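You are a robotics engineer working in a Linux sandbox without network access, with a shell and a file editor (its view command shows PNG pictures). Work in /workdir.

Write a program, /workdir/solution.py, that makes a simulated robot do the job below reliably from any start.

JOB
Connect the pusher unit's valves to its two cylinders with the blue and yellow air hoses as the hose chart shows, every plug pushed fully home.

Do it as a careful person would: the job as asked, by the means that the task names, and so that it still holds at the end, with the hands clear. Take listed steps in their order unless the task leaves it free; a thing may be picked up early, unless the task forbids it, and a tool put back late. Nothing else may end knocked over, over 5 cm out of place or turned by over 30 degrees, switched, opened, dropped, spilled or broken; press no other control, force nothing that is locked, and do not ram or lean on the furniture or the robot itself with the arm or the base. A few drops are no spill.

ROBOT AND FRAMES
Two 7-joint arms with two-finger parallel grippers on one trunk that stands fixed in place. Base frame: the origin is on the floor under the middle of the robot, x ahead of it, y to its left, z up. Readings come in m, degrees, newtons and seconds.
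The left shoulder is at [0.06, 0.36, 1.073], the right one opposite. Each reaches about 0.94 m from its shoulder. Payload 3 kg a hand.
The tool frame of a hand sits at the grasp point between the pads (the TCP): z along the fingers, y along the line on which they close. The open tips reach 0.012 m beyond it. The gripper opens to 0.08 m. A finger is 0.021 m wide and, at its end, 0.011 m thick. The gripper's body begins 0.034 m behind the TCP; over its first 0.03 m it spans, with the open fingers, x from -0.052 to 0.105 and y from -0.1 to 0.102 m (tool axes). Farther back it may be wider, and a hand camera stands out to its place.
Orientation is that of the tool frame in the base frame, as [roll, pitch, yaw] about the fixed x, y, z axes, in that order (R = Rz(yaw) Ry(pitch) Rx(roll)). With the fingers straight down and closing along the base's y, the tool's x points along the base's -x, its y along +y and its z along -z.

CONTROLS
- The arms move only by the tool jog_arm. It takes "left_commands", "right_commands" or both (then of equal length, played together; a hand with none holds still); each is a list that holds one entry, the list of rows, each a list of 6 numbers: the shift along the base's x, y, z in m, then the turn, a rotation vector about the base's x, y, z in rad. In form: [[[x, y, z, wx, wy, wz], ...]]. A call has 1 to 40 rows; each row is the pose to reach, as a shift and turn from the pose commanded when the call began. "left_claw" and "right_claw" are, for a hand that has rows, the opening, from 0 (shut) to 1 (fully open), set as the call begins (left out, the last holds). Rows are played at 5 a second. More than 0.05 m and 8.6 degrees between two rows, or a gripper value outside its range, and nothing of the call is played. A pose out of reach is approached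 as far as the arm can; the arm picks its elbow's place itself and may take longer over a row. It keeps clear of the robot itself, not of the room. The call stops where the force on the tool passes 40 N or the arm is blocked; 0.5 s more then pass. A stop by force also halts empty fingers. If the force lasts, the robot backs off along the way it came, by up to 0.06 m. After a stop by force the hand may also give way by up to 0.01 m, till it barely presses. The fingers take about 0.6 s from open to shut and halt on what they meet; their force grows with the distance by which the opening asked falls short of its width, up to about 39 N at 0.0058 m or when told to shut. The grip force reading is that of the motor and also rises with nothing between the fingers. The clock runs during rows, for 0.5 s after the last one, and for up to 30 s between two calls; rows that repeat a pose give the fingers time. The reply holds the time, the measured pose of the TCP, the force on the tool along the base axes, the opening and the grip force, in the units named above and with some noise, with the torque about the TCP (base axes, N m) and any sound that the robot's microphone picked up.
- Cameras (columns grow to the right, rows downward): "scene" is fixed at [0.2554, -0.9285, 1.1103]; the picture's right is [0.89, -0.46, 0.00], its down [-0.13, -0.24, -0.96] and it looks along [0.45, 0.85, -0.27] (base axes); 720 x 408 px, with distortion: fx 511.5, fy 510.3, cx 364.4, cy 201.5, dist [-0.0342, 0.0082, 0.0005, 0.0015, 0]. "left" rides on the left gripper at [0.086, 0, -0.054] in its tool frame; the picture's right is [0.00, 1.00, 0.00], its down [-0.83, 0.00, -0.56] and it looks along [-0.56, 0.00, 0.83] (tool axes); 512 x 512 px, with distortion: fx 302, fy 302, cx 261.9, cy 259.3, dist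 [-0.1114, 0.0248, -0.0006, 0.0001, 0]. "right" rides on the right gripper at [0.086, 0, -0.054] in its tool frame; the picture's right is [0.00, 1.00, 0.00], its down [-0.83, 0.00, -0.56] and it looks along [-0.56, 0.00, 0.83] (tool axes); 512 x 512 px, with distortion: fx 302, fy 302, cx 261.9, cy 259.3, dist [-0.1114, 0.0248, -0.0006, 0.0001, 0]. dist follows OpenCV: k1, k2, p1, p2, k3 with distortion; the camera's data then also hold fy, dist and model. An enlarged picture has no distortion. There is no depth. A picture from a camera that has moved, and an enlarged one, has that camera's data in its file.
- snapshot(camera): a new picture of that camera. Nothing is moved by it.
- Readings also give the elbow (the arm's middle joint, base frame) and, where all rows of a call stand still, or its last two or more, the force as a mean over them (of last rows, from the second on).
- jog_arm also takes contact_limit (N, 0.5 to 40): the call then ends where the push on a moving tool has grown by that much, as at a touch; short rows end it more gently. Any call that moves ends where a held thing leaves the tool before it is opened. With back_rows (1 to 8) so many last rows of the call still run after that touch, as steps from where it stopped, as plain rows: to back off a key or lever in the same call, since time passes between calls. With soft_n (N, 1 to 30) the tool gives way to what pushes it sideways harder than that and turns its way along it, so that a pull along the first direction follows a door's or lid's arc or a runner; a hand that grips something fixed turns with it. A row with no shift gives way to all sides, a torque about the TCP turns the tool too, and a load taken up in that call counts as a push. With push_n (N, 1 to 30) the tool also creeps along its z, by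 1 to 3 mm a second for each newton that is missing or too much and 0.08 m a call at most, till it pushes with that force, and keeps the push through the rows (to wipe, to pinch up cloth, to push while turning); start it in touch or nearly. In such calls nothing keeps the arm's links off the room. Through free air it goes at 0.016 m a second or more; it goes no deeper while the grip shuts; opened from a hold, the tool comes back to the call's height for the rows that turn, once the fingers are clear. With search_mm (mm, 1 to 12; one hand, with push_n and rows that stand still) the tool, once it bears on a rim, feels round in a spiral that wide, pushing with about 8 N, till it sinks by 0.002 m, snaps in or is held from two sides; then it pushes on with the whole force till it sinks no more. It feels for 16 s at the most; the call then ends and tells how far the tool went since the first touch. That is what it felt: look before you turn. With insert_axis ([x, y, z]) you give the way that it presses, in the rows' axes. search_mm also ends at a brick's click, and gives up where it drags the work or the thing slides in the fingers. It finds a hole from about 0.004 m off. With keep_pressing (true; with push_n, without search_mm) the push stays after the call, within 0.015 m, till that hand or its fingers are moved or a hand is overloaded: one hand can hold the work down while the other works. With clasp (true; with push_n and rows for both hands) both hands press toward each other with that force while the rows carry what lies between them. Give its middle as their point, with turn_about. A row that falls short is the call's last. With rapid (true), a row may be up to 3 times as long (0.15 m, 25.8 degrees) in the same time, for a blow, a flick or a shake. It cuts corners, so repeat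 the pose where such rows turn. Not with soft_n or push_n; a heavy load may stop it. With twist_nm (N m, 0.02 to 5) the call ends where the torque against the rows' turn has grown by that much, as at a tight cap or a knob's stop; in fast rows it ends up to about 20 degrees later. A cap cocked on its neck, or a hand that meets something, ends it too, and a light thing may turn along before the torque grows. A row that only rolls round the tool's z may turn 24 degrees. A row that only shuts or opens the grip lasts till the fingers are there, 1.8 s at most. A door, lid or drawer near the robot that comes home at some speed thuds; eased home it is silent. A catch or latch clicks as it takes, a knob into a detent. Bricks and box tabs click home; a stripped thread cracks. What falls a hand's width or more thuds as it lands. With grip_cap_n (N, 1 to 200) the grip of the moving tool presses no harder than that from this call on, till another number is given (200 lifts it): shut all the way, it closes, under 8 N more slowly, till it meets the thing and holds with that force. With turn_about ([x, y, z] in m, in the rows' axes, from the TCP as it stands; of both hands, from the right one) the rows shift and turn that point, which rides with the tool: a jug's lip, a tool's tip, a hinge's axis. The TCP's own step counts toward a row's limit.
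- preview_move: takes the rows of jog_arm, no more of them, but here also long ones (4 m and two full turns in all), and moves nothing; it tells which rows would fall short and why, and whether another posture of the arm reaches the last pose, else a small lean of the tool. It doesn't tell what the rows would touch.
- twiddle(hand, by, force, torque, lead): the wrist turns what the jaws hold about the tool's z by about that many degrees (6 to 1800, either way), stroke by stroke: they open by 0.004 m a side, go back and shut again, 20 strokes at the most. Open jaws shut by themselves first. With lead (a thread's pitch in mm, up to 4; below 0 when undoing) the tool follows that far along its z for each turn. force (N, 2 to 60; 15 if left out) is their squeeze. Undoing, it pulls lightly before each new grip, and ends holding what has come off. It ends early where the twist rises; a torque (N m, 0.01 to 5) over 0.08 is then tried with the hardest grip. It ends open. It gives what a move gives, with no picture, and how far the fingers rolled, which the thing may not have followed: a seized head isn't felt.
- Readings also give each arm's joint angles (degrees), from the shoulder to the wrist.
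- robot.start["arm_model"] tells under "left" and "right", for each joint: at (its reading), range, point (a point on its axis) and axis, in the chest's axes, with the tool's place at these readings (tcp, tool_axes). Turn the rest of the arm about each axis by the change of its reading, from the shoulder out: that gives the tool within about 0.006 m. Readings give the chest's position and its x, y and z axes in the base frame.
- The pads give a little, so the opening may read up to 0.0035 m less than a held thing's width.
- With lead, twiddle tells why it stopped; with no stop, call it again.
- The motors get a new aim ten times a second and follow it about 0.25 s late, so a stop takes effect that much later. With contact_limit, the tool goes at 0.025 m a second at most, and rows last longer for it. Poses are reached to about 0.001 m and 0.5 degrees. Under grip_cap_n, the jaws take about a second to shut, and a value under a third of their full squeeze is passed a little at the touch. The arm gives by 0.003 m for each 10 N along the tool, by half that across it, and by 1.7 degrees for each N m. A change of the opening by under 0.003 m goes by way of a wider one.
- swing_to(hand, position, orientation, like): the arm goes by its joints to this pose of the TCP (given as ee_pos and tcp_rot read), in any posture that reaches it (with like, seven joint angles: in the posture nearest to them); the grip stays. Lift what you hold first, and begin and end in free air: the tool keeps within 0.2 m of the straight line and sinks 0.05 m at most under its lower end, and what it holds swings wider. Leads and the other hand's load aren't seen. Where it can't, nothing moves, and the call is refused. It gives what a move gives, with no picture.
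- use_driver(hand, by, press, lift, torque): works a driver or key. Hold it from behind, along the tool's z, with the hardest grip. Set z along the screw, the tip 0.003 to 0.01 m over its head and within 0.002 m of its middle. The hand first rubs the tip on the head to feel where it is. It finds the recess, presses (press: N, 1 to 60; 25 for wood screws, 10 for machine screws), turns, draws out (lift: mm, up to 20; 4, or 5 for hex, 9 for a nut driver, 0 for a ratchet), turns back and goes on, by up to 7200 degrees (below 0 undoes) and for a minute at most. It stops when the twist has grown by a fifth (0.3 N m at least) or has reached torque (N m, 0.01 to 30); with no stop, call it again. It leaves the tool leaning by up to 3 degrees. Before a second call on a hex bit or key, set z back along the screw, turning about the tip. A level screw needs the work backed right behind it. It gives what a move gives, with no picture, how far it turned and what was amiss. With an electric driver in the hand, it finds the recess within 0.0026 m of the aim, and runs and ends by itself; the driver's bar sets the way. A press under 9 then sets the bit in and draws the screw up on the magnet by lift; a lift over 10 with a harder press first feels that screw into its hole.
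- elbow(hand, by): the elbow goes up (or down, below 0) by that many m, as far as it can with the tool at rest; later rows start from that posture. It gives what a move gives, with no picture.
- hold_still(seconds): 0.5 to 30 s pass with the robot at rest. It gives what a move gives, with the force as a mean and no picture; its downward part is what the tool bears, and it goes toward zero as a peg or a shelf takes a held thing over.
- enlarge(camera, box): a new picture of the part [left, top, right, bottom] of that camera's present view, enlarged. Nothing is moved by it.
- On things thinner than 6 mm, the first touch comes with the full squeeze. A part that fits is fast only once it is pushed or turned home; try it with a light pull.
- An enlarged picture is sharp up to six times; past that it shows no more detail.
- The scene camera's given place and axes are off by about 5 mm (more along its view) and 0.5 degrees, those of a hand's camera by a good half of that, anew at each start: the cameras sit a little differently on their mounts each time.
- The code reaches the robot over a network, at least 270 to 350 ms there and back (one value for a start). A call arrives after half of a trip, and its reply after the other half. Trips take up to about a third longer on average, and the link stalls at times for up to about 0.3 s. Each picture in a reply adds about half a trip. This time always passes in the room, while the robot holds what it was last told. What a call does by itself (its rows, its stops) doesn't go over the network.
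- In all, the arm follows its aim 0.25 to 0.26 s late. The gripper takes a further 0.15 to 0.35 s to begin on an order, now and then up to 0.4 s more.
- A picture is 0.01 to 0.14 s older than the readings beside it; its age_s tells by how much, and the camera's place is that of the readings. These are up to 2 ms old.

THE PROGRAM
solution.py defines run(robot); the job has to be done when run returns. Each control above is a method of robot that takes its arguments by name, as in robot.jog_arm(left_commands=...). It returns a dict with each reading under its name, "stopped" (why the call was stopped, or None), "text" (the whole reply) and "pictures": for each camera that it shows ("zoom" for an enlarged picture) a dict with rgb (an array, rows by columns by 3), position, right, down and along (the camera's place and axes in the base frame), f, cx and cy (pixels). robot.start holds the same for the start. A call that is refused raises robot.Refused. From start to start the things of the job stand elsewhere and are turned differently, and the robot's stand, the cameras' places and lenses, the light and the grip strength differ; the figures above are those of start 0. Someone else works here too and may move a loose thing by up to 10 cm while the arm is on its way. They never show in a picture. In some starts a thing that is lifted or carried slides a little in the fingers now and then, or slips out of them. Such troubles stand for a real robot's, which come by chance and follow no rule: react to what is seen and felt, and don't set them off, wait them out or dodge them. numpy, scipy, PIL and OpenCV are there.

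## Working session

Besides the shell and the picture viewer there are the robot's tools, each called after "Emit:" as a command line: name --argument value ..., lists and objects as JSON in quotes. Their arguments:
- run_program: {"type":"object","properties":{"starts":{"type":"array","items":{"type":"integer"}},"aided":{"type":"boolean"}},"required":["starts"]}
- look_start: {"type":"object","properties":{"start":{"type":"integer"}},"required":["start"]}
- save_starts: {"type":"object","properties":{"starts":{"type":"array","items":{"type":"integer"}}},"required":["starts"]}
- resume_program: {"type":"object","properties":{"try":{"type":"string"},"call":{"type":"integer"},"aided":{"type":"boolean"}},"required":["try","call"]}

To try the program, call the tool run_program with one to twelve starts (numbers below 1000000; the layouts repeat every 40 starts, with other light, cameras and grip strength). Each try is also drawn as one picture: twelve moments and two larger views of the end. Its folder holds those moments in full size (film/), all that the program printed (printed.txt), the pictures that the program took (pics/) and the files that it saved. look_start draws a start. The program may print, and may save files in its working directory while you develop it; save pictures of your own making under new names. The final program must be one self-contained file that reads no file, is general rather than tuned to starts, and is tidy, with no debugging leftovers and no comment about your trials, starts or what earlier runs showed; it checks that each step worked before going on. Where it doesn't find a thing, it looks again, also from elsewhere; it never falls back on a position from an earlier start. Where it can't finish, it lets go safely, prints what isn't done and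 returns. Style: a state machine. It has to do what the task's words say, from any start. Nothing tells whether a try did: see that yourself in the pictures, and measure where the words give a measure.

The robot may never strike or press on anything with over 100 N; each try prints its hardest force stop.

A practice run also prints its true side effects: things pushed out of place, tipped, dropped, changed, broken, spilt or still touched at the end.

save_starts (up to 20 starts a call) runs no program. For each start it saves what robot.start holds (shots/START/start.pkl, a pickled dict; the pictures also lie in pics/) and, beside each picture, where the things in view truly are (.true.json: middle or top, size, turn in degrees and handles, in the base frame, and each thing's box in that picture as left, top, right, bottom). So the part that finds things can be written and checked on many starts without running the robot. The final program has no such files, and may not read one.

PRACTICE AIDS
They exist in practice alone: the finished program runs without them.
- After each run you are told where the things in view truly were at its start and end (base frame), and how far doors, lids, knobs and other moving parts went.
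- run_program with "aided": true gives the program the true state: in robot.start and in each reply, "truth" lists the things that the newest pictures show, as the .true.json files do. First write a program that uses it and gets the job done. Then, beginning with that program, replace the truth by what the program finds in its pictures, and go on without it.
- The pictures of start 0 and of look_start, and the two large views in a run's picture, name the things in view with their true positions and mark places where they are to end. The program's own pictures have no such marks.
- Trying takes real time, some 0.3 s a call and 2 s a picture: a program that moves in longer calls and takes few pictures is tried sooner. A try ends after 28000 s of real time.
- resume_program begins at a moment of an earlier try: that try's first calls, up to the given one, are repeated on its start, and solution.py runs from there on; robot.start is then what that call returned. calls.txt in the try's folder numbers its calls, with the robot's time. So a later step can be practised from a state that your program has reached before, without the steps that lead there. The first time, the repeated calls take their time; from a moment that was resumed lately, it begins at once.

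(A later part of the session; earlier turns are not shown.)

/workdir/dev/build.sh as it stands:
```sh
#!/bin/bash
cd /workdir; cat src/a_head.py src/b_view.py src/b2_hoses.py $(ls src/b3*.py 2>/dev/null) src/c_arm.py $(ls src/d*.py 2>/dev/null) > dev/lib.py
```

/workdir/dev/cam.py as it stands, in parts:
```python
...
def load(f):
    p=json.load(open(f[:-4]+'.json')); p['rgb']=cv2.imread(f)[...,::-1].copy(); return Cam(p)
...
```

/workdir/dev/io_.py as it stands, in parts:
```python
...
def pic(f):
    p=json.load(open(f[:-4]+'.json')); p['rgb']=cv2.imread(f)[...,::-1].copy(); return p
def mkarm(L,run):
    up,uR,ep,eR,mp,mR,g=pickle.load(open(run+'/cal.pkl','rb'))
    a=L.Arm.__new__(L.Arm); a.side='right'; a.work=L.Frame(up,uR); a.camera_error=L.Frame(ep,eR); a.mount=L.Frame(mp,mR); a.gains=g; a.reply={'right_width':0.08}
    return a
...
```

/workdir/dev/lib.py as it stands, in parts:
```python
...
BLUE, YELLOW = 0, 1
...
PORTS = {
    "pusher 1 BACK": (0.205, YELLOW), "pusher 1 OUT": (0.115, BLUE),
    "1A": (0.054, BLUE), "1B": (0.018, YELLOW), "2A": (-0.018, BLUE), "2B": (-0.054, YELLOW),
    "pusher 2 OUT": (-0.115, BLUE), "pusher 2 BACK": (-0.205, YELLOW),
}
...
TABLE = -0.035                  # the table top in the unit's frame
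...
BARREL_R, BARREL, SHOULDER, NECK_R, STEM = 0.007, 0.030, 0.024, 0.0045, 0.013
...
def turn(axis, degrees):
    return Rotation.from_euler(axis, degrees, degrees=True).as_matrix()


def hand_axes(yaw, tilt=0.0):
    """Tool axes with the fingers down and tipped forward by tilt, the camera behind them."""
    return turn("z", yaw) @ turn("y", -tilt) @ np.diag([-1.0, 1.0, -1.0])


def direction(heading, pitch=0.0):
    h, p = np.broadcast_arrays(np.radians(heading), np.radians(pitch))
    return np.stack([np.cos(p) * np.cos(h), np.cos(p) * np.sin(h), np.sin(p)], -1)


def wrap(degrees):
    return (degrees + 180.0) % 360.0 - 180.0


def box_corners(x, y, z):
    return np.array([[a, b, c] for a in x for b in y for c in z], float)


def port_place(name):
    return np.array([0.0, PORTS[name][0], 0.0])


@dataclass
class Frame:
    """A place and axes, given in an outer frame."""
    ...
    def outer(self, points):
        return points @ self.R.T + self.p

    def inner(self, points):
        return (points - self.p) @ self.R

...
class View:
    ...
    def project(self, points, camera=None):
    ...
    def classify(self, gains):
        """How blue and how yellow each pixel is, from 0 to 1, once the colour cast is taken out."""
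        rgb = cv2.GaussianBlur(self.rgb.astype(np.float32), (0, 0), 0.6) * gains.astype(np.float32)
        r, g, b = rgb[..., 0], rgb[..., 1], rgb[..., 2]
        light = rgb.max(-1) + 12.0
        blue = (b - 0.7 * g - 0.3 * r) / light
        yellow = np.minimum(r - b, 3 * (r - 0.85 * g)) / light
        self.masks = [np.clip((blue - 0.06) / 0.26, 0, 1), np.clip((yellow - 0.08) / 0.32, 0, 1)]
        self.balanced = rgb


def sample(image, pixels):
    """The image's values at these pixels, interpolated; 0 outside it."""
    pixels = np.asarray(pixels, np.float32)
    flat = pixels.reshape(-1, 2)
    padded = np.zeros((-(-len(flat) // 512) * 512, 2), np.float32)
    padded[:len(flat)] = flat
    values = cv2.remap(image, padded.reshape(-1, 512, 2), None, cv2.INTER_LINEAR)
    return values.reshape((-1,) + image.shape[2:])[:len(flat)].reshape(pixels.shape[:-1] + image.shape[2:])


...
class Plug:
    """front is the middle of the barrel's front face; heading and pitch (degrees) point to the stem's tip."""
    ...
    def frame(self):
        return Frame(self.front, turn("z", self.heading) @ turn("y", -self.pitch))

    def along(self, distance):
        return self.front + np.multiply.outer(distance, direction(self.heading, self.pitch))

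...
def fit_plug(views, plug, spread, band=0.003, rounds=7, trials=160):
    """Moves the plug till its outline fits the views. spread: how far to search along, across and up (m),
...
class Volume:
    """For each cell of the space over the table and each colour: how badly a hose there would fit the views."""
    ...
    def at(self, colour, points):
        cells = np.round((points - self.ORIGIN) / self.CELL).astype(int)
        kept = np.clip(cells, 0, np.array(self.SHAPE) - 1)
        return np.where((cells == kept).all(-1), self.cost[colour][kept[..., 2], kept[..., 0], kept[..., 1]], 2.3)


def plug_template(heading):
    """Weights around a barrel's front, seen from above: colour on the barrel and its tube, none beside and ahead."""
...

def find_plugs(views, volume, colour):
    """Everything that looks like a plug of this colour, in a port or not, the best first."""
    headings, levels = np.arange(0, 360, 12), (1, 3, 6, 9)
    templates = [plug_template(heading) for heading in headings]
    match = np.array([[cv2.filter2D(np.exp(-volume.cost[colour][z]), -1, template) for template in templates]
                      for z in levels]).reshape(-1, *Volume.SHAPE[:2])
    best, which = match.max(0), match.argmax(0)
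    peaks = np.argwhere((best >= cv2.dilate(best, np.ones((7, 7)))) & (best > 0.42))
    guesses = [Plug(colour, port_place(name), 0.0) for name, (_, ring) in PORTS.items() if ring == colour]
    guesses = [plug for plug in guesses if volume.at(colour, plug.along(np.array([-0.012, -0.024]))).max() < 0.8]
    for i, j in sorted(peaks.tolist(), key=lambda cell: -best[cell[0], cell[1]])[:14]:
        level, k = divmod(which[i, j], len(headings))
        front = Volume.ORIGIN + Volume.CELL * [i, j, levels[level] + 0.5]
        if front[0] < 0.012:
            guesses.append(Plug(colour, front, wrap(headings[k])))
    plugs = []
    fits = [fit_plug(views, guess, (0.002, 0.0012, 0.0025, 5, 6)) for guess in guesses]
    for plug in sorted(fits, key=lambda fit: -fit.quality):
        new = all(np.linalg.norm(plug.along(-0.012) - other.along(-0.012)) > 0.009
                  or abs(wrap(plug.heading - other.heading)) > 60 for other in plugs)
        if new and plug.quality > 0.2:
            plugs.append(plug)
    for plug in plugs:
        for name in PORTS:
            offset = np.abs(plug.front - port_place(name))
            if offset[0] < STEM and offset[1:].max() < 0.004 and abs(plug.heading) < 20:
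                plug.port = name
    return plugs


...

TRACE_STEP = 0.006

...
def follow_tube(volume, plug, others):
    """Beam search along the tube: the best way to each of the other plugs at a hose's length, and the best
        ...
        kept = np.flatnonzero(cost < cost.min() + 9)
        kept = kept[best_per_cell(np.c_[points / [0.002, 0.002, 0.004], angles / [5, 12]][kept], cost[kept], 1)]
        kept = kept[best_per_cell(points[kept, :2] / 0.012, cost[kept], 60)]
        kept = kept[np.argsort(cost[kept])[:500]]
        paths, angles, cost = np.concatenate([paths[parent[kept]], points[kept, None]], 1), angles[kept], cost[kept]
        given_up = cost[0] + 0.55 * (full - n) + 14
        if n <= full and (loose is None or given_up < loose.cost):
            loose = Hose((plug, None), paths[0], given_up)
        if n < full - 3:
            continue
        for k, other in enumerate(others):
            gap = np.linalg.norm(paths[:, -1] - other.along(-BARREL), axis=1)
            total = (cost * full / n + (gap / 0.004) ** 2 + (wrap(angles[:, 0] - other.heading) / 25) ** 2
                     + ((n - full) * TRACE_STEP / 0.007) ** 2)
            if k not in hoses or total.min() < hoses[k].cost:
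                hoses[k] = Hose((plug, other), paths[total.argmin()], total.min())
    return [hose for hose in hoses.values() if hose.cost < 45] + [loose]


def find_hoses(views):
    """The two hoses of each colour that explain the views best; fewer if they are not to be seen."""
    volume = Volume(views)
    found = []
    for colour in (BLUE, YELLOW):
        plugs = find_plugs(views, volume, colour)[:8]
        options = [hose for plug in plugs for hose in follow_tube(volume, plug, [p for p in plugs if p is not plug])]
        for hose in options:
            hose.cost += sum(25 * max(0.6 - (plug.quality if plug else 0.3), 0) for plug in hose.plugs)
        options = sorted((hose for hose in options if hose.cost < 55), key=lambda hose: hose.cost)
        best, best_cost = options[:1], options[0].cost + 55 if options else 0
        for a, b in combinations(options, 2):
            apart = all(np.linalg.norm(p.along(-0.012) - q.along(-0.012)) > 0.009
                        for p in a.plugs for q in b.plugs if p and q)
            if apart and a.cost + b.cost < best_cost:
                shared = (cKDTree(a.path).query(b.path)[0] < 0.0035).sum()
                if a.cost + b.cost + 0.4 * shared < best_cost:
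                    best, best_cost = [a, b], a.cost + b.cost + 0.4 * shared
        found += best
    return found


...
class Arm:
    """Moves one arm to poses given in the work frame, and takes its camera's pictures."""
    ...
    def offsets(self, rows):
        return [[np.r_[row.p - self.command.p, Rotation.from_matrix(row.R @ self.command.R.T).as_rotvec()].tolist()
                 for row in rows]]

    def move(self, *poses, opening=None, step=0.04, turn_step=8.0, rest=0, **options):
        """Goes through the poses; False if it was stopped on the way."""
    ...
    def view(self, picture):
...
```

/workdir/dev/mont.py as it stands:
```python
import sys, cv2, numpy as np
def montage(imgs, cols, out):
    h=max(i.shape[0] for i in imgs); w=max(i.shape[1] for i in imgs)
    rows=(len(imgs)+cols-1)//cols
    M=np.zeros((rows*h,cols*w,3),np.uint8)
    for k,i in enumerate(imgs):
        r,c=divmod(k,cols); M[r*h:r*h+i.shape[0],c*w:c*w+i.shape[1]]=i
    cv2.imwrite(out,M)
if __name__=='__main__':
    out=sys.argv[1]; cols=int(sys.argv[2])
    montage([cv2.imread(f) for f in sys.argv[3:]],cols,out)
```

View /workdir/dev/m.png

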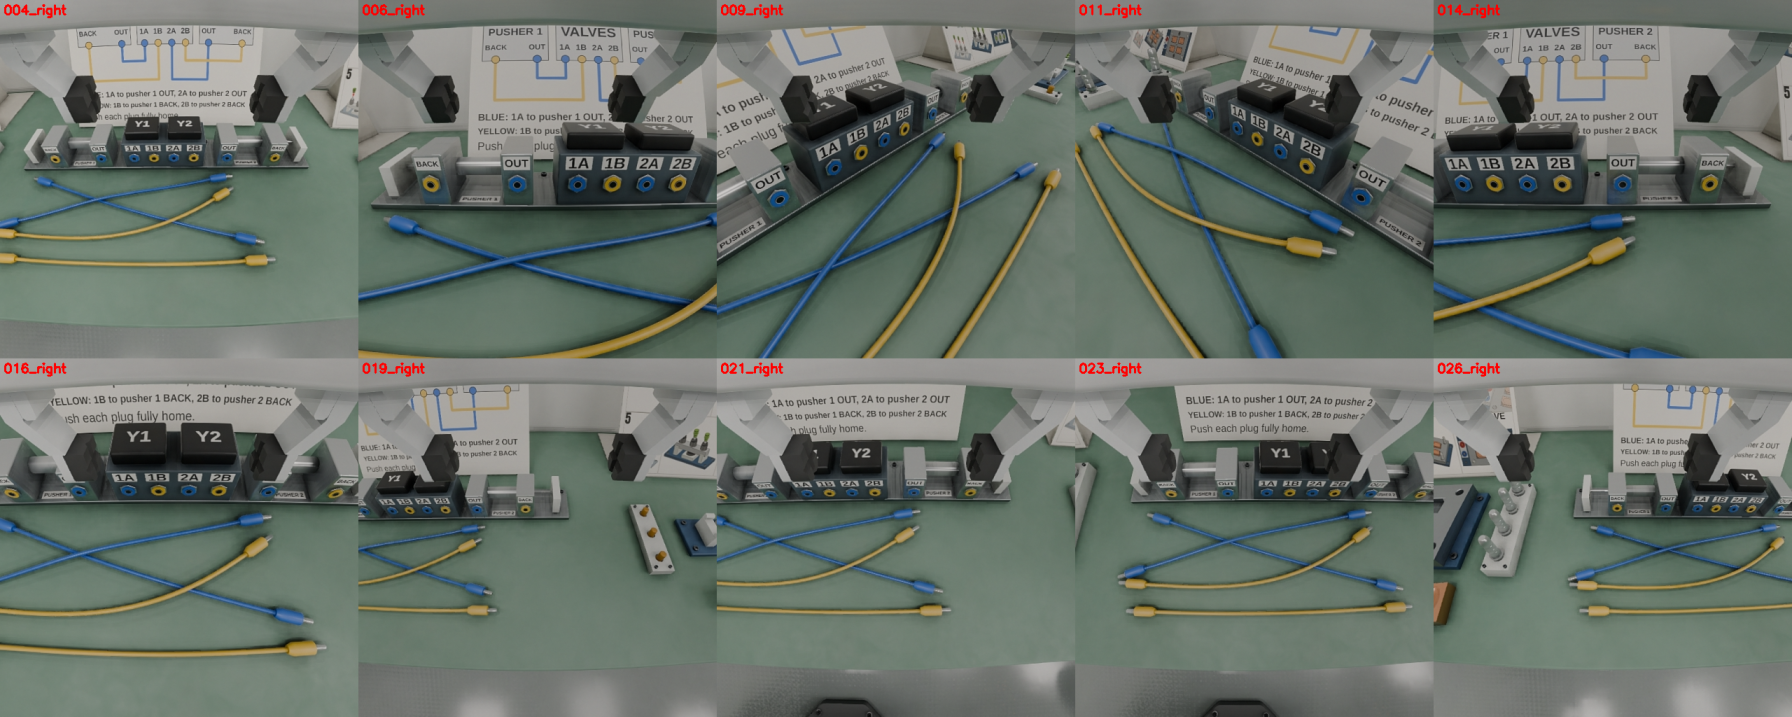

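```bash
cd /workdir; grep -h -o "stop stopped.*" runs/*/printed.txt | cut -c1-420 | sort | uniq | head -5
cat > src/b3_bench.py <<'E'


# ---------------------------------------------------------------- the bench and the hand

# The unit as boxes: x range, y range and top.
UNIT_PARTS = [((0.002, 0.14), (-0.292, 0.292), -0.027), ((-0.001, 0.11), (-0.262, 0.262), 0.012),
              ((0.004, 0.11), (-0.268, 0.268), 0.026), ((0.004, 0.11), (-0.074, 0.074), 0.032),
              ((0.011, 0.09), (-0.072, 0.072), 0.050), ((0.13, 0.4), (-0.3, 0.3), 0.3)]
STRANGE_TOP = 0.05              # the height assumed for anything else that stands on the table

# Points on the underside of the hand's body, camera and fingers, in the tool frame.
HAND = np.r_[box_corners((-0.052, -0.01, 0.035), np.linspace(-0.104, 0.104, 9), [-0.034]),
             box_corners((0.07, 0.107), (-0.016, 0.016), [-0.04]),
             box_corners((-0.0105, 0.0105), (-0.02, 0.02), [0.012])]
TILT = 20.0                     # the hand's tilt at a port: its body then passes over the valve caps
GRIP_BACK = 0.018               # how far behind its front a barrel is held
GAP = 0.022                     # the opening with which the fingers go round a plug or a tube


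def touch_height(tilt):
    """The height of the TCP at which the fingertips touch the table."""
    return TABLE + 0.012 * np.cos(np.radians(tilt)) + 0.0105 * np.abs(np.sin(np.radians(tilt)))


def signed_distance(inside):
    """Distance in cells from the marked region, below zero within it."""
    inside = inside.astype(np.uint8)
    return np.clip(cv2.distanceTransform(1 - inside, cv2.DIST_L2, 5) - cv2.distanceTransform(inside, cv2.DIST_L2, 5),
                   -200, 200)


class Bench:
    """Where the table is free, what stands in the hand's way and how far the arm reaches."""
    ORIGIN = np.array([-0.45, -0.66, TABLE])
    CELL = 0.003
    SHAPE = (220, 440, 36)

    def __init__(self, views, shoulder, filled_ports):
        self.shoulder = shoulder
        cells = np.stack(np.meshgrid(*map(np.arange, self.SHAPE[:2]), [0], indexing="ij"), -1)[:, :, 0]
        points = self.ORIGIN + self.CELL * cells
        x, y = points[..., 0], points[..., 1]
        green = np.any([sample(view.greenness(), view.project(points)) > 0.5 for view in views], 0).astype(np.uint8)
        green = cv2.morphologyEx(green, cv2.MORPH_OPEN, np.ones((3, 3)))
        green = cv2.morphologyEx(green, cv2.MORPH_CLOSE, np.ones((11, 11))) > 0
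        before_unit = np.abs(y) < 0.3
        edge = np.median(x[green.argmax(0), 0][before_unit[0]])
        table = np.where(before_unit, (x >= edge) & (x < 0), green & (x >= edge))
        height = np.where(table | before_unit | (x < edge + 0.02), TABLE - 1, STRANGE_TOP)
        plugs = [((-BARREL, 0), PORTS[name][0] + np.array([-BARREL_R, BARREL_R]), BARREL_R) for name in filled_ports]
        for (x0, x1), (y0, y1), top in UNIT_PARTS + plugs:
            inside = (x >= x0 - 0.0015) & (x <= x1) & (y >= y0 - 0.0015) & (y <= y1 + 0.0015)
            height[inside] = np.maximum(height[inside], top)
        levels = TABLE + self.CELL * np.arange(self.SHAPE[2])
        self.free = self.CELL * np.dstack([signed_distance(height > z - 0.003) for z in levels])
        self.table = self.CELL * signed_distance(~table)

    def cells(self, points):
        cells = np.round((points - self.ORIGIN[:points.shape[-1]]) / self.CELL).astype(int)
        return tuple(np.moveaxis(np.clip(cells, 0, np.array(self.SHAPE[:points.shape[-1]]) - 1), -1, 0))

    def table_margin(self, points):
        return self.table[self.cells(points[..., :2])]

    def hand_margin(self, poses):
        """For hand poses (x, y, z, yaw, tilt): the room to the nearest fixed thing or to the end of the reach."""
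        axes = hand_axes(poses[..., 3], poses[..., 4])
        room = self.free[self.cells(poses[..., None, :3] + HAND @ np.swapaxes(axes, -1, -2))].min(-1) - 0.005
        fingers = axes[..., 2]
        arm = poses[..., :3] - 0.207 * fingers - self.shoulder
        axial = (arm * fingers).sum(-1)
        radial = np.linalg.norm(arm - axial[..., None] * fingers, axis=-1)
        reach = 0.705 - np.hypot(axial, radial - 0.088)
        twist = poses[..., 3] - np.degrees(np.arctan2(arm[..., 1], arm[..., 0]))
        return np.minimum.reduce([room, reach, (twist + 108) / 1000, (195 - twist) / 1000])
E
python3 - <<'E'
import re
p='/workdir/src/a_head.py'; s=open(p).read()
old=s[s.index('def hand_axes'):s.index('def direction')]
new='''def hand_axes(yaw, tilt=0.0):
    """Tool axes with the fingers down and tipped forward by tilt, the camera behind them."""
    return np.stack([-direction(yaw, tilt), direction(yaw + 90.0, 0.0 * tilt), direction(yaw, tilt - 90.0)], -1)


'''
s=s.replace(old,new); open(p,'w').write(s)
p='/workdir/src/b_view.py'; s=open(p).read()
s=s.replace('''        self.balanced = rgb
''','''
    def greenness(self):
        """1 where the picture shows the green table."""
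        r, g, b = np.moveaxis(cv2.blur(self.rgb.astype(np.float32), (3, 3)) + 3.0, -1, 0)
        return ((np.log(g * g / (r * b)) > 0.2) & (np.maximum(*self.masks) < 0.3)) * self.clear
''')
open(p,'w').write(s)
E
bash dev/build.sh; cat > dev/t2.py <<'E'
import sys,time; sys.path.insert(0,'/workdir/dev')
import lib as L, numpy as np, cv2, glob
from io_ import *
print(np.abs(L.hand_axes(33.,12.)-L.turn("z", 33) @ L.turn("y", -12) @ np.diag([-1.0, 1.0, -1.0])).max())
ims=[]
for s in [2,5,15,19,21,36]:
    run=f'runs/009_start{s}'
    a=mkarm(L,run); V=[a.view(pic(f)) for f in sorted(glob.glob(run+'/pics/*right.png'))[-4:]]
    t=time.time(); B=L.Bench(V,a.work.inner(np.array([0.06,-0.36,1.073])),[]); print(time.time()-t)
    X,Y=np.meshgrid(np.arange(-0.45,0.21,0.003)[:220],np.arange(-0.66,0.66,0.003)[:440],indexing='ij')
    im=np.zeros((220,440,3),np.uint8); im[B.table>0]=(0,90,0); im[B.free[:,:,10]<0]=(90,90,90)
    for k,yaw in ((0,90.),(2,-90.)):
        P=np.stack([X,Y,0*X+L.touch_height(20),0*X+yaw,0*X+20],-1)
        im[...,k][(B.hand_margin(P)>0)&(B.table>0)]=200
    ims.append(im[::-1,::-1])
montage(ims,3,'dev/m.png')
E
python3 dev/t2.py
```

```text
stop stopped in row 18 (right hand): the force on the tool changed by as much as was asked; the commanded pose now lies on the row's line, as far along as the tool got pics [] clock 18.2 real 2.7
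stop stopped in row 2 (right hand): the force on the tool changed by as much as was asked; the commanded pose now lies on the row's line, as far along as the tool got pics [] clock 44.5 real 0.8
stop stopped in row 20 (right hand): the force on the tool changed by as much as was asked; the commanded pose now lies on the row's line, as far along as the tool got pics [] clock 53.6 real 2.5
stop stopped in row 23 (right hand): the force on the tool changed by as much as was asked; the commanded pose now lies on the row's line, as far along as the tool got pics [] clock 28.0 real 2.4
stop stopped in row 23 (right hand): the force on the tool changed by as much as was asked; the commanded pose now lies on the row's line, as far along as the tool got pics [] clock 38.1 real 3.2
1.1102230246251565e-16
0.18196940422058105
0.08600497245788574
0.08669352531433105
0.08684635162353516
0.08609461784362793
0.10666775703430176
```

View /workdir/dev/m.png

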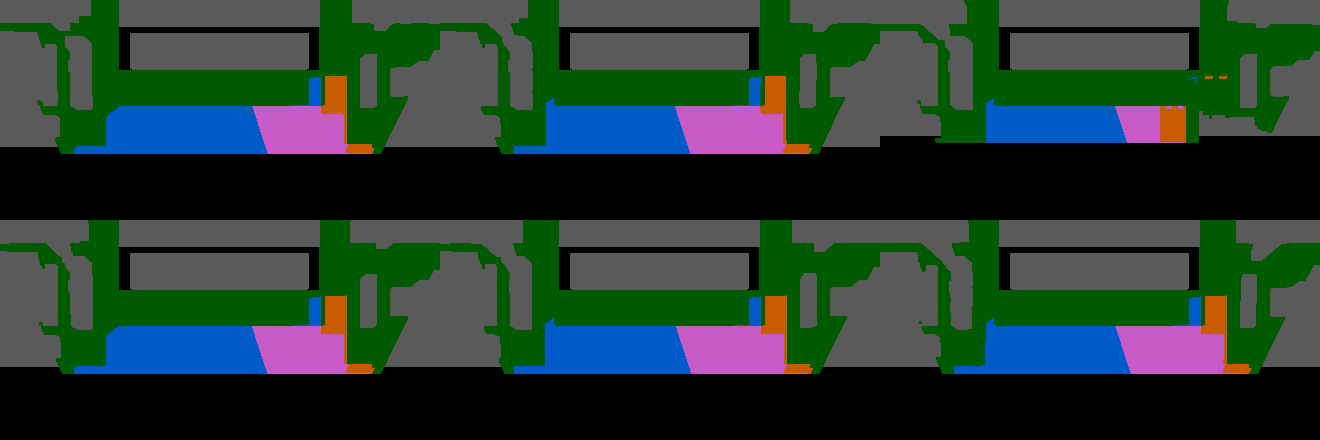

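```bash
cd /workdir; cat > dev/t3.py <<'E'
import sys,time; sys.path.insert(0,'/workdir/dev')
import lib as L, numpy as np, cv2, glob, pickle
from io_ import *
for s in [2,5,15,19,21,36]:
    run=f'runs/009_start{s}'
    a=mkarm(L,run); V=[a.view(pic(f)) for f in sorted(glob.glob(run+'/pics/*right.png'))[-4:]]
    out=[]
    for name,x,y,z in [('table',(-0.24,-0.02),(-0.3,0.3),L.TABLE),('floor',(-0.30,-0.265),(-0.3,0.3),L.TABLE),('trayL',(-0.11,0),(0.39,0.42),L.TABLE),('trayR',(-0.1,0),(-0.44,-0.42),L.TABLE)]:
        X,Y=np.meshgrid(np.linspace(*x,30),np.linspace(*y,30)); P=np.stack([X,Y,0*X+z],-1).reshape(-1,3)
        vals=[]
        for v in V:
            r,g,b=np.moveaxis(cv2.blur(v.rgb.astype(np.float32),(3,3))+3,-1,0); G=np.log(g*g/r/b)
            px=v.project(P); ok=(L.sample(v.clear,px)>0.99)&(L.sample(np.maximum(*v.masks),px)<0.3); vals+=list(L.sample(G,px)[ok])
        out.append((name,np.percentile(vals,[10,50,90]).round(2).tolist()))
    print(s,out)
E
python3 dev/t3.py
cat > dev/probe.py <<'E'

def run(robot):
    left=Arm(robot,'left'); arm=Arm(robot,'right')
    left.move(Frame(np.array([0.35,0.5,1.12]),hand_axes(0.)))
    first=True
    for x,y in [(0.58,-0.48),(0.68,-0.48),(0.58,-0.25),(0.68,-0.25),(0.58,-0.05),(0.68,-0.05),(0.58,0.15),(0.68,0.15)]:
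        arm.move(Frame(np.array([x,y,0.88]),hand_axes(0.,20.)))
        for tilt in (20.,0.):
          for sign in (-1,1):
            yaws=sign*np.arange(30,271,10.)
            rows=[Frame(np.array([x,y,0.80]),hand_axes(w,tilt)) for w in yaws]
            try:
                r=robot.preview_move(right_commands=arm.offsets(rows))
            except robot.Refused as e:
                print('refused',e); continue
            if first: print({k:v for k,v in r.items() if k!='pictures'}); first=False
            print(x,y,tilt,sign,r['text'][:150].replace('\n',' | '))
E
cat dev/lib.py dev/probe.py > solution.py
```

```text
2 [('table', [0.22, 0.26, 0.33]), ('floor', [0.04, 0.07, 0.09]), ('trayL', [0.04, 0.05, 0.09]), ('trayR', [0.04, 0.06, 0.19])]
5 [('table', [0.23, 0.29, 0.39]), ('floor', [0.01, 0.05, 0.08]), ('trayL', [-0.01, 0.0, 0.06]), ('trayR', [0.01, 0.03, 0.17])]
15 [('table', [0.17, 0.22, 0.28]), ('floor', [-0.02, 0.01, 0.03]), ('trayL', [-0.01, -0.0, 0.02]), ('trayR', [-0.02, 0.0, 0.17])]
19 [('table', [0.22, 0.27, 0.36]), ('floor', [0.02, 0.05, 0.08]), ('trayL', [0.02, 0.03, 0.06]), ('trayR', [0.02, 0.04, 0.2])]
21 [('table', [0.23, 0.28, 0.35]), ('floor', [0.03, 0.08, 0.1]), ('trayL', [0.02, 0.03, 0.08]), ('trayR', [0.02, 0.04, 0.21])]
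36 [('table', [0.24, 0.29, 0.37]), ('floor', [0.03, 0.08, 0.12]), ('trayL', [0.04, 0.05, 0.09]), ('trayR', [0.04, 0.06, 0.22])]
```

Emit:
run_program --starts '[2]'

```text
start 2: the program ran to its end; ended at 32 s after 41 calls; force stops 0; side effects: none; picture: runs/010_start2/film.png
truly, at the start (base frame, m): blue air hose middle [0.713, -0.225, 0.743]; blue hose plug middle [0.692, -0.034, 0.747], turned -174.0 degrees; blue hose plug middle [0.736, -0.416, 0.747], turned 7.0 degrees; yellow air hose middle [0.621, -0.143, 0.743]; yellow hose plug middle [0.632, 0.049, 0.747], turned 177.0 degrees; yellow hose plug middle [0.611, -0.335, 0.747], turned -3.0 degrees; blue air hose middle [0.674, -0.043, 0.743]; blue hose plug middle [0.694, 0.148, 0.747], turned 174.0 degrees; blue hose plug middle [0.657, -0.234, 0.747], turned -6.0 degrees; yellow air hose middle [0.758, -0.244, 0.743]; yellow hose plug middle [0.743, -0.052, 0.747], turned -175.0 degrees; yellow hose plug middle [0.774, -0.435, 0.747], turned 5.0 degrees
truly, at the end (base frame, m): blue air hose middle [0.713, -0.225, 0.743]; blue hose plug middle [0.692, -0.034, 0.747], turned -174.0 degrees; blue hose plug middle [0.736, -0.416, 0.747], turned 7.0 degrees; yellow air hose middle [0.621, -0.143, 0.743]; yellow hose plug middle [0.632, 0.049, 0.747], turned 177.0 degrees; yellow hose plug middle [0.611, -0.335, 0.747], turned -3.0 degrees; blue air hose middle [0.674, -0.043, 0.743]; blue hose plug middle [0.694, 0.148, 0.747], turned 174.0 degrees; blue hose plug middle [0.657, -0.234, 0.747], turned -6.0 degrees; yellow air hose middle [0.758, -0.244, 0.743]; yellow hose plug middle [0.743, -0.052, 0.747], turned -175.0 degrees; yellow hose plug middle [0.774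, -0.435, 0.747], turned 5.0 degrees; guide pillar middle [0.7, 0.275, 0.784], turned 0.0 degrees; guide pillar middle [0.75, 0.275, 0.784], turned 0.0 degrees; guide pillar middle [0.8, 0.275, 0.784], turned 0.0 degrees; thick guide pillar middle [0.85, 0.275, 0.784], turned 0.0 degrees
nd would fall short: row 17, 18, 19, 20, 21, 22 (row 17: joint 2, 7 at its end (1 is at the shoulder); short by 0.001 m and 48.0 degrees; anot
0.58 -0.05 0.0 -1 right hand would fall short: row 12, 13, 14, 15, 16, 17 (row 12: joint 7 at its end (1 is at the shoulder); short by 0.0 m and 10.0 degrees; another p
0.58 -0.05 0.0 1 right hand would fall short: row 17, 18, 19, 20, 21 (row 17: joint 2, 7 at its end (1 is at the shoulder); short by 0.002 m and 43.0 degrees; another 
0.68 -0.05 20.0 -1 right hand would fall short: row 10, 11, 12, 13, 14, 15, 16, 17 (row 10: joint 2, 7 at its end (1 is at the shoulder); short by 0.0 m and 4.0 degrees;
0.68 -0.05 20.0 1 right hand would fall short: row 17, 18, 19, 20, 21, 22 (row 17: joint 2, 7 at its end (1 is at the shoulder); short by 0.001 m and 54.0 degrees; anot
0.68 -0.05 0.0 -1 right hand would fall short: row 11, 12, 13, 14, 15, 16, 17 (row 11: joint 7 at its end (1 is at the shoulder); short by 0.0 m and 3.0 degrees; anothe
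0.68 -0.05 0.0 1 right hand would fall short: row 17, 18, 19, 20, 21 (row 17: joint 7 at its end (1 is at the shoulder); short by 0.0 m and 47.0 degrees; another postu
0.58 0.15 20.0 -1 right hand would fall short: row 8, 9, 10, 11, 12, 13, 14, 15, 16, 17 (row 8: joint 7 at its end (1 is at the shoulder); short by 0.0 m and 9.0 degree
0.58 0.15 20.0 1 right hand would fall short: row 17, 18, 19, 20, 21, 22, 23, 24, 25 (row 17: joint 2, 7 at its end (1 is at the shoulder); short by 0.0 m and 78.0 deg
0.58 0.15 0.0 -1 right hand would fall short: row 9, 10, 11, 12, 13, 14, 15, 16, 17 (row 9: joint 7 at its end (1 is at the shoulder); short by 0.001 m and 6.0 degrees
0.58 0.15 0.0 1 right hand would fall short: row 17, 18, 19, 20, 21, 22, 23, 24 (row 17: joint 2, 7 at its end (1 is at the shoulder); short by 0.002 m and 71.0 degre
0.68 0.15 20.0 -1 right hand would fall short: row 4, 5, 6, 7, 8, 9, 10, 11, 12, 13, 14, 15, 16, 17, 18, 19, 20, 21 (row 4: the arm is stretched; short by 0.002 m and 1
0.68 0.15 20.0 1 right hand would fall short: row 12, 13, 14, 15, 16, 17, 18, 19, 20, 21, 22, 23, 24, 25 (row 12: the arm is stretched; short by 0.002 m and 11.0 degre
0.68 0.15 0.0 -1 right hand would fall short: row 8, 9, 10, 11, 12, 13, 14, 15, 16, 17 (row 8: joint 7 at its end (1 is at the shoulder); short by 0.002 m and 7.0 degr
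0.68 0.15 0.0 1 right hand would fall short: row 17, 18, 19, 20, 21, 22, 23, 24, 25 (row 17: joint 2, 7 at its end (1 is at the shoulder); short by 0.0 m and 82.0 deg
```

```bash
cd /workdir; head -c 900 runs/010_start2/printed.txt; echo; python3 - <<'E'
import re
for l in open('/workdir/runs/010_start2/printed.txt'):
    m=re.match(r'(\S+) (\S+) (\S+) (-?1) .*?\(row (\d+): (.*?);(?: short by (\S+) m and (\S+))?',l)
    if m: print(m[1],m[2],m[3],int(m[4])*(20+10*int(m[5])),m[6][:22],m[7],m[8])
    else: print('?',l[:100])
E
```

```text
{'stopped': None, 'text': 'right hand would fall short: row 16 (row 16: joint 2, 7 at its end (1 is at the shoulder); short by 0.002 m and 7.0 degrees; another posture of the arm reaches the last pose)', 'right hand would fall short': 'row 16 (row 16: joint 2, 7 at its end (1 is at the shoulder); short by 0.002 m and 7.0 degrees; another posture of the arm reaches the last pose)'}
0.58 -0.48 20.0 -1 right hand would fall short: row 16 (row 16: joint 2, 7 at its end (1 is at the shoulder); short by 0.002 m and 7.0 degrees; another posture of the ar
0.58 -0.48 20.0 1 every row is in reach
0.58 -0.48 0.0 -1 right hand would fall short: row 17, 18, 19 (row 17: joint 2, 7 at its end (1 is at the shoulder); short by 0.0 m and 22.0 degrees; another posture of
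0.58 -0.48 0.0 1 every row is in reach
0.68 -0.48 20.0 -1 right hand would fall short: row 15, 16, 17 (row 15: joint 2, 7 at its end (1 i
? {'stopped': None, 'text': 'right hand would fall short: row 16 (row 16: joint 2, 7 at its end (1 is 
0.58 -0.48 20.0 -180 joint 2, 7 at its end  0.002 7.0
? 0.58 -0.48 20.0 1 every row is in reach

0.58 -0.48 0.0 -190 joint 2, 7 at its end  0.0 22.0
? 0.58 -0.48 0.0 1 every row is in reach

0.68 -0.48 20.0 -170 joint 2, 7 at its end  0.002 8.0
0.68 -0.48 20.0 190 joint 2, 7 at its end  0.001 8.0
0.68 -0.48 0.0 -180 joint 7 at its end (1  0.0 10.0
? 0.68 -0.48 0.0 1 every row is in reach

0.58 -0.25 20.0 -160 joint 2, 7 at its end  0.002 12.0
0.58 -0.25 20.0 190 joint 2, 7 at its end  0.001 22.0
0.58 -0.25 0.0 -160 joint 7 at its end (1  0.0 6.0
0.58 -0.25 0.0 190 joint 7 at its end (1  0.0 18.0
0.68 -0.25 20.0 -150 joint 2, 7 at its end  0.002 9.0
0.68 -0.25 20.0 190 joint 2, 7 at its end  0.002 29.0
0.68 -0.25 0.0 -160 joint 7 at its end (1  0.001 11.0
0.68 -0.25 0.0 190 joint 7 at its end (1  0.001 23.0
0.58 -0.05 20.0 -130 joint 2, 7 at its end  0.002 7.0
0.58 -0.05 20.0 190 joint 2, 7 at its end  0.001 48.0
0.58 -0.05 0.0 -140 joint 7 at its end (1  0.0 10.0
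0.58 -0.05 0.0 190 joint 2, 7 at its end  0.002 43.0
0.68 -0.05 20.0 -120 joint 2, 7 at its end  0.0 4.0
0.68 -0.05 20.0 190 joint 2, 7 at its end  0.001 54.0
0.68 -0.05 0.0 -130 joint 7 at its end (1  0.0 3.0
0.68 -0.05 0.0 190 joint 7 at its end (1  0.0 47.0
0.58 0.15 20.0 -100 joint 7 at its end (1  0.0 9.0
0.58 0.15 20.0 190 joint 2, 7 at its end  0.0 78.0
0.58 0.15 0.0 -110 joint 7 at its end (1  0.001 6.0
0.58 0.15 0.0 190 joint 2, 7 at its end  0.002 71.0
0.68 0.15 20.0 -60 the arm is stretched 0.002 1
0.68 0.15 20.0 140 the arm is stretched 0.002 11.0
0.68 0.15 0.0 -100 joint 7 at its end (1  0.002 7.0
0.68 0.15 0.0 190 joint 2, 7 at its end  0.0 82.0
```

```bash
cd /workdir; cat > dev/t4.py <<'E'
import sys,time; sys.path.insert(0,'/workdir/dev')
import lib as L, numpy as np, cv2, glob, json
from io_ import *
for s in [5,21]:
    run=f'runs/009_start{s}'
    a=mkarm(L,run); V=[a.view(pic(f)) for f in sorted(glob.glob(run+'/pics/*right.png'))[-4:]]
    t=time.time(); vol=L.Volume(V); t1=time.time(); P=L.find_plugs(V,vol,1); t2=time.time(); print('times',t1-t,t2-t1)
    for p in P: print(p.front.round(4),round(p.heading),round(p.pitch),round(p.quality,2))
    t=time.time(); L.follow_tube(vol,P[0],P[1:]); print('follow',time.time()-t)
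    T=json.load(open(f'shots/{s}/pics/000_scene.true.json')); T=T if isinstance(T,list) else T['things']
    for t in T:
        if t['name']=='yellow hose plug': print('true',a.work.inner(np.array(t['centre'])).round(4))
    headings, levels = np.arange(0, 360, 12), (1, 3, 6, 9)
    templates = [L.plug_template(heading) for heading in headings]
    match = np.array([[cv2.filter2D(np.exp(-vol.cost[1][z]), -1, template) for template in templates] for z in levels]).reshape(-1, *L.Volume.SHAPE[:2])
    best, which = match.max(0), match.argmax(0)
    peaks = np.argwhere((best >= cv2.dilate(best, np.ones((7, 7)))) & (best > 0.35))
    for i,j in sorted(peaks.tolist(), key=lambda c:-best[c[0],c[1]])[:12]:
        l,k=divmod(which[i,j],30); print('  peak',(L.Volume.ORIGIN+L.Volume.CELL*[i,j,levels[l]+.5]).round(4),headings[k],best[i,j].round(2))
E
python3 dev/t4.py
```

```text
times 0.5000002384185791 2.433849334716797
[-0.0897 -0.4409 -0.023 ] 127 28 0.9
[-0.0381 -0.4422 -0.0243] 135 25 0.89
[-0.2361 -0.1914 -0.0275] -116 6 0.81
[-0.1747  0.2727 -0.0288] 108 -1 0.8
[-0.224  -0.166  -0.0279] 64 0 0.77
[-0.0712  0.1716 -0.0269] 69 9 0.77
[-0.1657  0.2457 -0.0298] -70 -9 0.77
[-0.0814  0.1451 -0.029 ] -111 -6 0.75
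[-0.0136 -0.091  -0.027 ] -63 7 0.73
[-0.027  -0.0658 -0.0288] 117 -7 0.71
[-0.2031  0.4782 -0.0283] -178 1 0.48
[-0.1465  0.4818 -0.0255] 18 -11 0.41
[-0.1076  0.0621 -0.0272] -95 19 0.39
follow 0.34259510040283203
true [-0.1726  0.2664 -0.0289]
true [-0.0177 -0.0826 -0.0289]
true [-0.0746  0.1654 -0.0289]
true [-0.2337 -0.1836 -0.0289]
  peak [-0.2375 -0.192  -0.028 ] 240 0.84
  peak [-0.071  0.174 -0.028] 72 0.82
  peak [-0.176   0.2715 -0.022 ] 108 0.81
  peak [-0.011 -0.093 -0.028] 300 0.79
  peak [-0.203   0.4785 -0.028 ] 180 0.74
  peak [-0.146  0.477 -0.022] 348 0.63
  peak [-0.227  -0.1605 -0.028 ] 84 0.63
  peak [-0.0875  0.144  -0.028 ] 228 0.61
  peak [-0.161  0.243 -0.028] 300 0.59
  peak [-0.026 -0.06  -0.028] 108 0.58
  peak [-0.0395 -0.4395 -0.028 ] 132 0.58
  peak [-0.218 -0.165 -0.028] 48 0.57
times 0.36136841773986816 2.1628997325897217
[-0.1608  0.0916 -0.0277] 94 -1 0.68
[-0.1216 -0.305  -0.0276] -86 9 0.68
[-0.1234 -0.2773 -0.0323] 93 -14 0.65
[-0.2078  0.4612 -0.0085] 180 -7 0.64
[-0.1587  0.0636 -0.0298] -87 -9 0.63
[-0.2051  0.4756 -0.0266] 178 -8 0.62
[-0.0786  0.1497 -0.0219] 87 13 0.6
[-0.0793  0.124  -0.0294] -89 -1 0.57
[-0.1141 -0.2159 -0.0331] 87 -12 0.52
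[-0.1153 -0.2421 -0.0297] -92 3 0.5
[-0.1443  0.4798 -0.0252] 0 6 0.39
follow 0.12947869300842285
true [-0.1613  0.0843 -0.0286]
true [-0.123  -0.2977 -0.0286]
true [-0.0783  0.1443 -0.0286]
true [-0.1171 -0.2377 -0.0286]
  peak [-0.1205 -0.3075 -0.028 ] 276 0.8
  peak [-0.161  0.093 -0.028] 96 0.79
  peak [-0.077   0.1545 -0.028 ] 84 0.77
  peak [-0.203   0.4785 -0.028 ] 180 0.72
  peak [-0.1175 -0.2445 -0.028 ] 264 0.61
  peak [-0.1445  0.477  -0.022 ] 348 0.61
  peak [-0.1085 -0.2145 -0.028 ] 60 0.59
  peak [-0.128  -0.2715 -0.028 ] 108 0.57
  peak [-0.1535  0.057  -0.028 ] 288 0.57
  peak [-0.2075  0.459  -0.004 ] 180 0.57
  peak [-0.164   0.0585 -0.028 ] 252 0.57
  peak [-0.2075  0.465  -0.013 ] 180 0.57
```

```bash
cd /workdir; python3 - <<'E'
p='/workdir/src/b_view.py'; s=open(p).read()
a=s.index('    def greenness'); b=s.index('def sample')
s=s[:a]+'''    def greenness(self):
        """How green each pixel is, whatever the light's colour; 0 on the hoses and the hand."""
        r, g, b = np.moveaxis(cv2.blur(self.rgb.astype(np.float32), (3, 3)) + 3.0, -1, 0)
        return np.log(g * g / (r * b)) * (np.maximum(*self.masks) < 0.3) * self.clear


'''+s[b:]
open(p,'w').write(s)

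p='/workdir/src/b3_bench.py'; s=open(p).read()
s=s.replace('''        green = np.any([sample(view.greenness(), view.project(points)) > 0.5 for view in views], 0).astype(np.uint8)
        green = cv2.morphologyEx(green, cv2.MORPH_OPEN, np.ones((3, 3)))
        green = cv2.morphologyEx(green, cv2.MORPH_CLOSE, np.ones((11, 11))) > 0
        before_unit = np.abs(y) < 0.3
''','''        before_unit = np.abs(y) < 0.3
        green = np.max([sample(view.greenness(), view.project(points)) for view in views], 0)
        green = (green > 0.58 * np.median(green[before_unit & (x > -0.2) & (x < 0)])).astype(np.uint8)
        green = cv2.morphologyEx(green, cv2.MORPH_OPEN, np.ones((3, 3)))
        green = cv2.morphologyEx(green, cv2.MORPH_CLOSE, np.ones((11, 11))) > 0
''')
s=s.replace('''        twist = poses[..., 3] - np.degrees(np.arctan2(arm[..., 1], arm[..., 0]))
        return np.minimum.reduce([room, reach, (twist + 108) / 1000, (195 - twist) / 1000])
''','''        bearing = np.degrees(np.arctan2(poses[..., 1] - self.shoulder[1], poses[..., 0] - self.shoulder[0]))
        twist = np.minimum(poses[..., 3] - bearing + 130, 170 - np.abs(poses[..., 3]))
        return np.minimum.reduce([room, reach, twist / 1500])
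''')
open(p,'w').write(s)

p='/workdir/src/b2_hoses.py'; s=open(p).read()
s=s.replace('''def find_plugs(views, volume, colour):
    """Everything that looks like a plug of this colour, in a port or not, the best first."""''','''def find_plugs(views, volume, colour, latched):
    """Everything that looks like a plug of this colour, in a port or not, the best first."""''')
a=s.index('    guesses = [Plug(colour, port_place(name), 0.0)'); b=s.index('    for plug in sorted(fits')
s=s[:a]+'''    at_ports = [Plug(colour, port_place(name), 0.0, quality=1.0, port=name) for name in PORTS
                if PORTS[name][1] == colour]
    at_ports = [plug for plug in at_ports if volume.at(colour, plug.along(np.array([-0.012, -0.024]))).max() < 0.8]
    plugs = [plug for plug in at_ports if plug.port in latched]
    guesses = [plug for plug in at_ports if plug.port not in latched]
    for i, j in sorted(peaks.tolist(), key=lambda cell: -best[cell[0], cell[1]])[:18]:
        level, k = divmod(which[i, j], len(headings))
        guess = Plug(colour, Volume.ORIGIN + Volume.CELL * [i, j, levels[level] + 0.5], wrap(headings[k]))
        if guess.front[0] < 0.012 and all(np.linalg.norm(guess.along(-0.012) - plug.along(-0.012)) > 0.018
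                                          for plug in plugs):
            guesses.append(guess)
    fits = [fit_plug(views, guess, (0.002, 0.0012, 0.002, 5, 4), rounds=6, trials=128) for guess in guesses]
'''+s[b:]
s=s.replace('''        if n < full - 3:
            continue
''','''        if cost[0] > 40:
            break
        if n < full - 3:
            continue
''')
a=s.index('def find_hoses')
s=s[:a]+'''def find_hoses(views, latched):
    """The two hoses of each colour that explain the views best; fewer if they are not to be seen."""
    volume = Volume(views)
    found = []
    for colour in (BLUE, YELLOW):
        plugs = find_plugs(views, volume, colour, latched)[:14]
        anchors = [plug for plug in plugs if plug.port in latched]
        options = [hose for plug in plugs for hose in follow_tube(volume, plug, [p for p in plugs if p is not plug])]
        for hose in options:
            hose.cost += sum(25 * max(0.6 - (plug.quality if plug else 0.3), 0) for plug in hose.plugs)
        options = [hose for hose in options if hose.cost < 55 or any(hose.plugs[0] is plug for plug in anchors)]
        choices = [(hose.cost + 55, [hose]) for hose in options]
        for a, b in combinations(options, 2):
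            if all(np.linalg.norm(p.along(-0.012) - q.along(-0.012)) > 0.009
                   for p in a.plugs for q in b.plugs if p and q):
                shared = (cKDTree(a.path).query(b.path)[0] < 0.0035).sum()
                choices.append((a.cost + b.cost + 0.4 * shared, [a, b]))
        choices = [(cost - 100 * sum(port in latched for hose in hoses for port in hose.ports), hoses)
                   for cost, hoses in choices]
        best_cost, best = min(choices, key=lambda choice: choice[0], default=(0, []))
        for hose in best:
            hose.doubtful = any(hose.contradicts(other) for cost, hoses in choices if cost < best_cost + 7
                                for other in hoses)
        found += [hose.reversed() if hose.ports[1] and not hose.ports[0] else hose for hose in best]
    return found
'''
a=s.index('@dataclass\nclass Hose'); b=s.index('TRACE_STEP =')
s=s[:a]+'''# A hose is described by evenly spaced nodes. The first four and the last four lie on the plugs.
NODES, LINK = 35, 0.0122
PLUG_NODES = np.array([0.0064, -0.0058, -0.018, -BARREL])       # their places ahead of the barrel's front
GRIP_NODES = (2, NODES - 3)


@dataclass
class Hose:
    """path runs along the tube from the first plug; the second plug is None if it was not found."""
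    plugs: tuple
    path: np.ndarray
    cost: float
    doubtful: bool = False

    @property
    def colour(self):
        return self.plugs[0].colour

    @property
    def ports(self):
        return tuple(plug and plug.port for plug in self.plugs)

    def reversed(self):
        return Hose(self.plugs[::-1], self.path[::-1], self.cost, self.doubtful)

    def contradicts(self, other):
        """Whether the other hose joins just one of this one's plugs to a different plug."""
        if not all(self.plugs + other.plugs):
            return False
        return sum(np.linalg.norm(p.along(-0.012) - q.along(-0.012)) < 0.009
                   for p in self.plugs for q in other.plugs) == 1

    def nodes(self):
        """Where the far part was not seen, it is taken to run straight on."""
        first, second = self.plugs
        onward = self.path[-1] - self.path[-2]
        line = np.r_[first.along(PLUG_NODES[3:]), self.path[1:-1],
                     second.along(PLUG_NODES[3:]) if second else [self.path[-1] + 80 * onward]]
        run = np.r_[0, np.cumsum(np.linalg.norm(np.diff(line, axis=0), axis=1))]
        stations = np.linspace(0, run[-1], NODES - 6) if second else LINK * np.arange(NODES - 3)
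        tube = np.stack([np.interp(stations, run, line[:, k]) for k in range(3)], -1)
        return np.concatenate([first.along(PLUG_NODES[:3]), tube] + ([second.along(PLUG_NODES[2::-1])] if second else []))


'''+s[b:]
open(p,'w').write(s)
E
cat > src/b4_plan.py <<'E'


# ---------------------------------------------------------------- choosing the next step

def link_angles(nodes):
    steps = np.diff(nodes, axis=-2)
    return np.unwrap(np.arctan2(steps[..., 1], steps[..., 0]), axis=-1)


def drag(nodes, held, track, anchored, lifted=False):
    """Where a springy hose on a rough table goes when one node is led along a track.

    Each row of the arguments is one trial: nodes in the plane, the index of the held node, its places and
    turns (x, y, degrees; NaN for a free turn), and whether the first plug sits in a port.
    """
    count = len(held)
    index, links = np.arange(NODES), np.arange(NODES - 1)
    lever = LINK * ((links < index[:, None]).astype(float) - (links < held[:, None, None]))
    bends = np.diff(np.eye(NODES - 1), axis=0)
    springs = bends.T @ (np.where((links[:-1] < 2) | (links[:-1] > NODES - 5), 30, 1)[:, None] * bends) / LINK
    friction = np.where((index < 4) | (index > NODES - 5), PLUG_FRICTION, 1.0) * LINK / SLACK_LENGTH ** 3
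    aloft = (np.abs(index - held[:, None]) < (9 if lifted else 4)) | (anchored[:, None] & (index < 11))
    friction = np.where(anchored[:, None] & (index < 4), 1e5, np.where(aloft, 0.05, 1.0) * friction)
    gripped = (links == held[:, None]) | (links == held[:, None] - 1)
    angles = first_angles = link_angles(nodes)
    origin = before = nodes
    for k in range(track.shape[1]):
        place, swing = track[:, k, None, :2], np.radians(track[:, k, 2:])
        clamp = 1e4 * gripped * np.isfinite(swing)
        slide = np.full((count, NODES), 0.02)
        for _ in range(4):
            nodes = place + lever @ np.stack([np.cos(angles), np.sin(angles)], -1)
            weights = friction / (slide + 0.001)
            pull = np.swapaxes(lever, 1, 2) @ (weights[..., None] * (nodes - before))
            slope = (pull[..., 1] * np.cos(angles) - pull[..., 0] * np.sin(angles) + angles @ springs
                     + clamp * (angles - first_angles - np.nan_to_num(swing)))
            curve = (np.swapaxes(lever, 1, 2) @ (weights[..., None] * lever)) * np.cos(angles[:, None] - angles[..., None])
            curve += springs + (clamp + 3.0)[..., None] * np.eye(NODES - 1)
            angles = angles - np.clip(np.linalg.solve(curve, slope[..., None])[..., 0], -0.6, 0.6)
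            nodes = place + lever @ np.stack([np.cos(angles), np.sin(angles)], -1)
            slide = np.linalg.norm(nodes - before, axis=-1)
        before = np.where((anchored[:, None] & (index < 4))[..., None], origin, nodes)
    return nodes


SLACK_LENGTH, PLUG_FRICTION = 0.08, 3.0
E
bash dev/build.sh; cat > dev/t5.py <<'E'
import sys,time; sys.path.insert(0,'/workdir/dev')
import lib as L, numpy as np, cv2, glob
from io_ import *
# run 008: hose from (0.664,-0.464) heading -90 -> OUT2
def straight(grip,heading):
    return grip+np.outer((2-np.arange(L.NODES))*L.LINK,L.direction(heading)[:2])
n=straight(np.array([-0.1315,-0.284]),-90.)[::-1]
def track(p0,pts,K=8):
    P=np.array([np.r_[p0,0]]+pts); s=np.r_[0,np.cumsum(np.linalg.norm(np.diff(P*[1,1,0.001],axis=0),axis=1))]
    t=np.linspace(0,s[-1],K+1)[1:]; return np.stack([np.interp(t,s,P[:,k]) for k in range(3)],-1)
im=np.full((320,900,3),255,np.uint8); px=lambda p:(int((0.45-p[1])*1000),int((0.02-p[0])*1000))
for lam,col in [(0.04,(255,0,0)),(0.06,(0,160,0)),(0.08,(0,0,255)),(0.12,(0,0,0)),(0.2,(200,0,200))]:
    L.SLACK_LENGTH=lam
    tr=track(n[-3],[[-0.054,-0.115,90],[-0.018,-0.115,90]])
    o=L.drag(n[None],np.array([L.NODES-3]),tr[None],np.array([False]),True)[0]
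    for p in o: cv2.circle(im,px(p),2,col,-1)
    o=o[::-1]; th=np.degrees(L.link_angles(o)); print(lam,o[-3].round(3),th[[0,-1]].round())
    h=L.wrap(th[-1])
    tr=track(o[-3],[[-0.08,-0.018,-h],[-0.018,-0.018,-h]])
    o2=L.drag(o[None],np.array([L.NODES-3]),tr[None],np.array([True]),True)[0]
    print('   anchor err',np.abs(o2[:4]-o[:4]).max().round(4))
    for p in o2: cv2.circle(im,px(p),2,col,1)
cv2.imwrite('dev/m.png',im)
B=1000; t=time.time(); L.drag(np.repeat(n[None],B,0),np.full(B,32),np.repeat(tr[None],B,0),np.zeros(B,bool)); print(time.time()-t)
E
python3 dev/t5.py; python3 - <<'E'
import cv2
a=cv2.imread('/workdir/dev/m.png'); import glob
print(glob.glob('/workdir/runs/008_start1/film/*'))
b=cv2.imread('/workdir/runs/008_start1/pics/060_right.png')[::-1,::-1]
import sys; sys.path.insert(0,'/workdir/dev')
from mont import montage
montage([a,b],2,'/workdir/dev/m.png')
E
```

```text
['/workdir/runs/008_start1/film/05_45s.png', '/workdir/runs/008_start1/film/11_93s.png', '/workdir/runs/008_start1/film/09_78s.png', '/workdir/runs/008_start1/film/10_90s.png', '/workdir/runs/008_start1/film/07_66s.png', '/workdir/runs/008_start1/film/03_32s.png', '/workdir/runs/008_start1/film/06_60s.png', '/workdir/runs/008_start1/film/00_0s.png', '/workdir/runs/008_start1/film/01_8s.png', '/workdir/runs/008_start1/film/02_23s.png', '/workdir/runs/008_start1/film/04_39s.png', '/workdir/runs/008_start1/film/08_72s.png']Traceback (most recent call last):
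  File "/workdir/dev/t5.py", line 15, in <module>
    o=L.drag(n[None],np.array([L.NODES-3]),tr[None],np.array([False]),True)[0]
      ^^^^^^
AttributeError: module 'lib' has no attribute 'drag'
```

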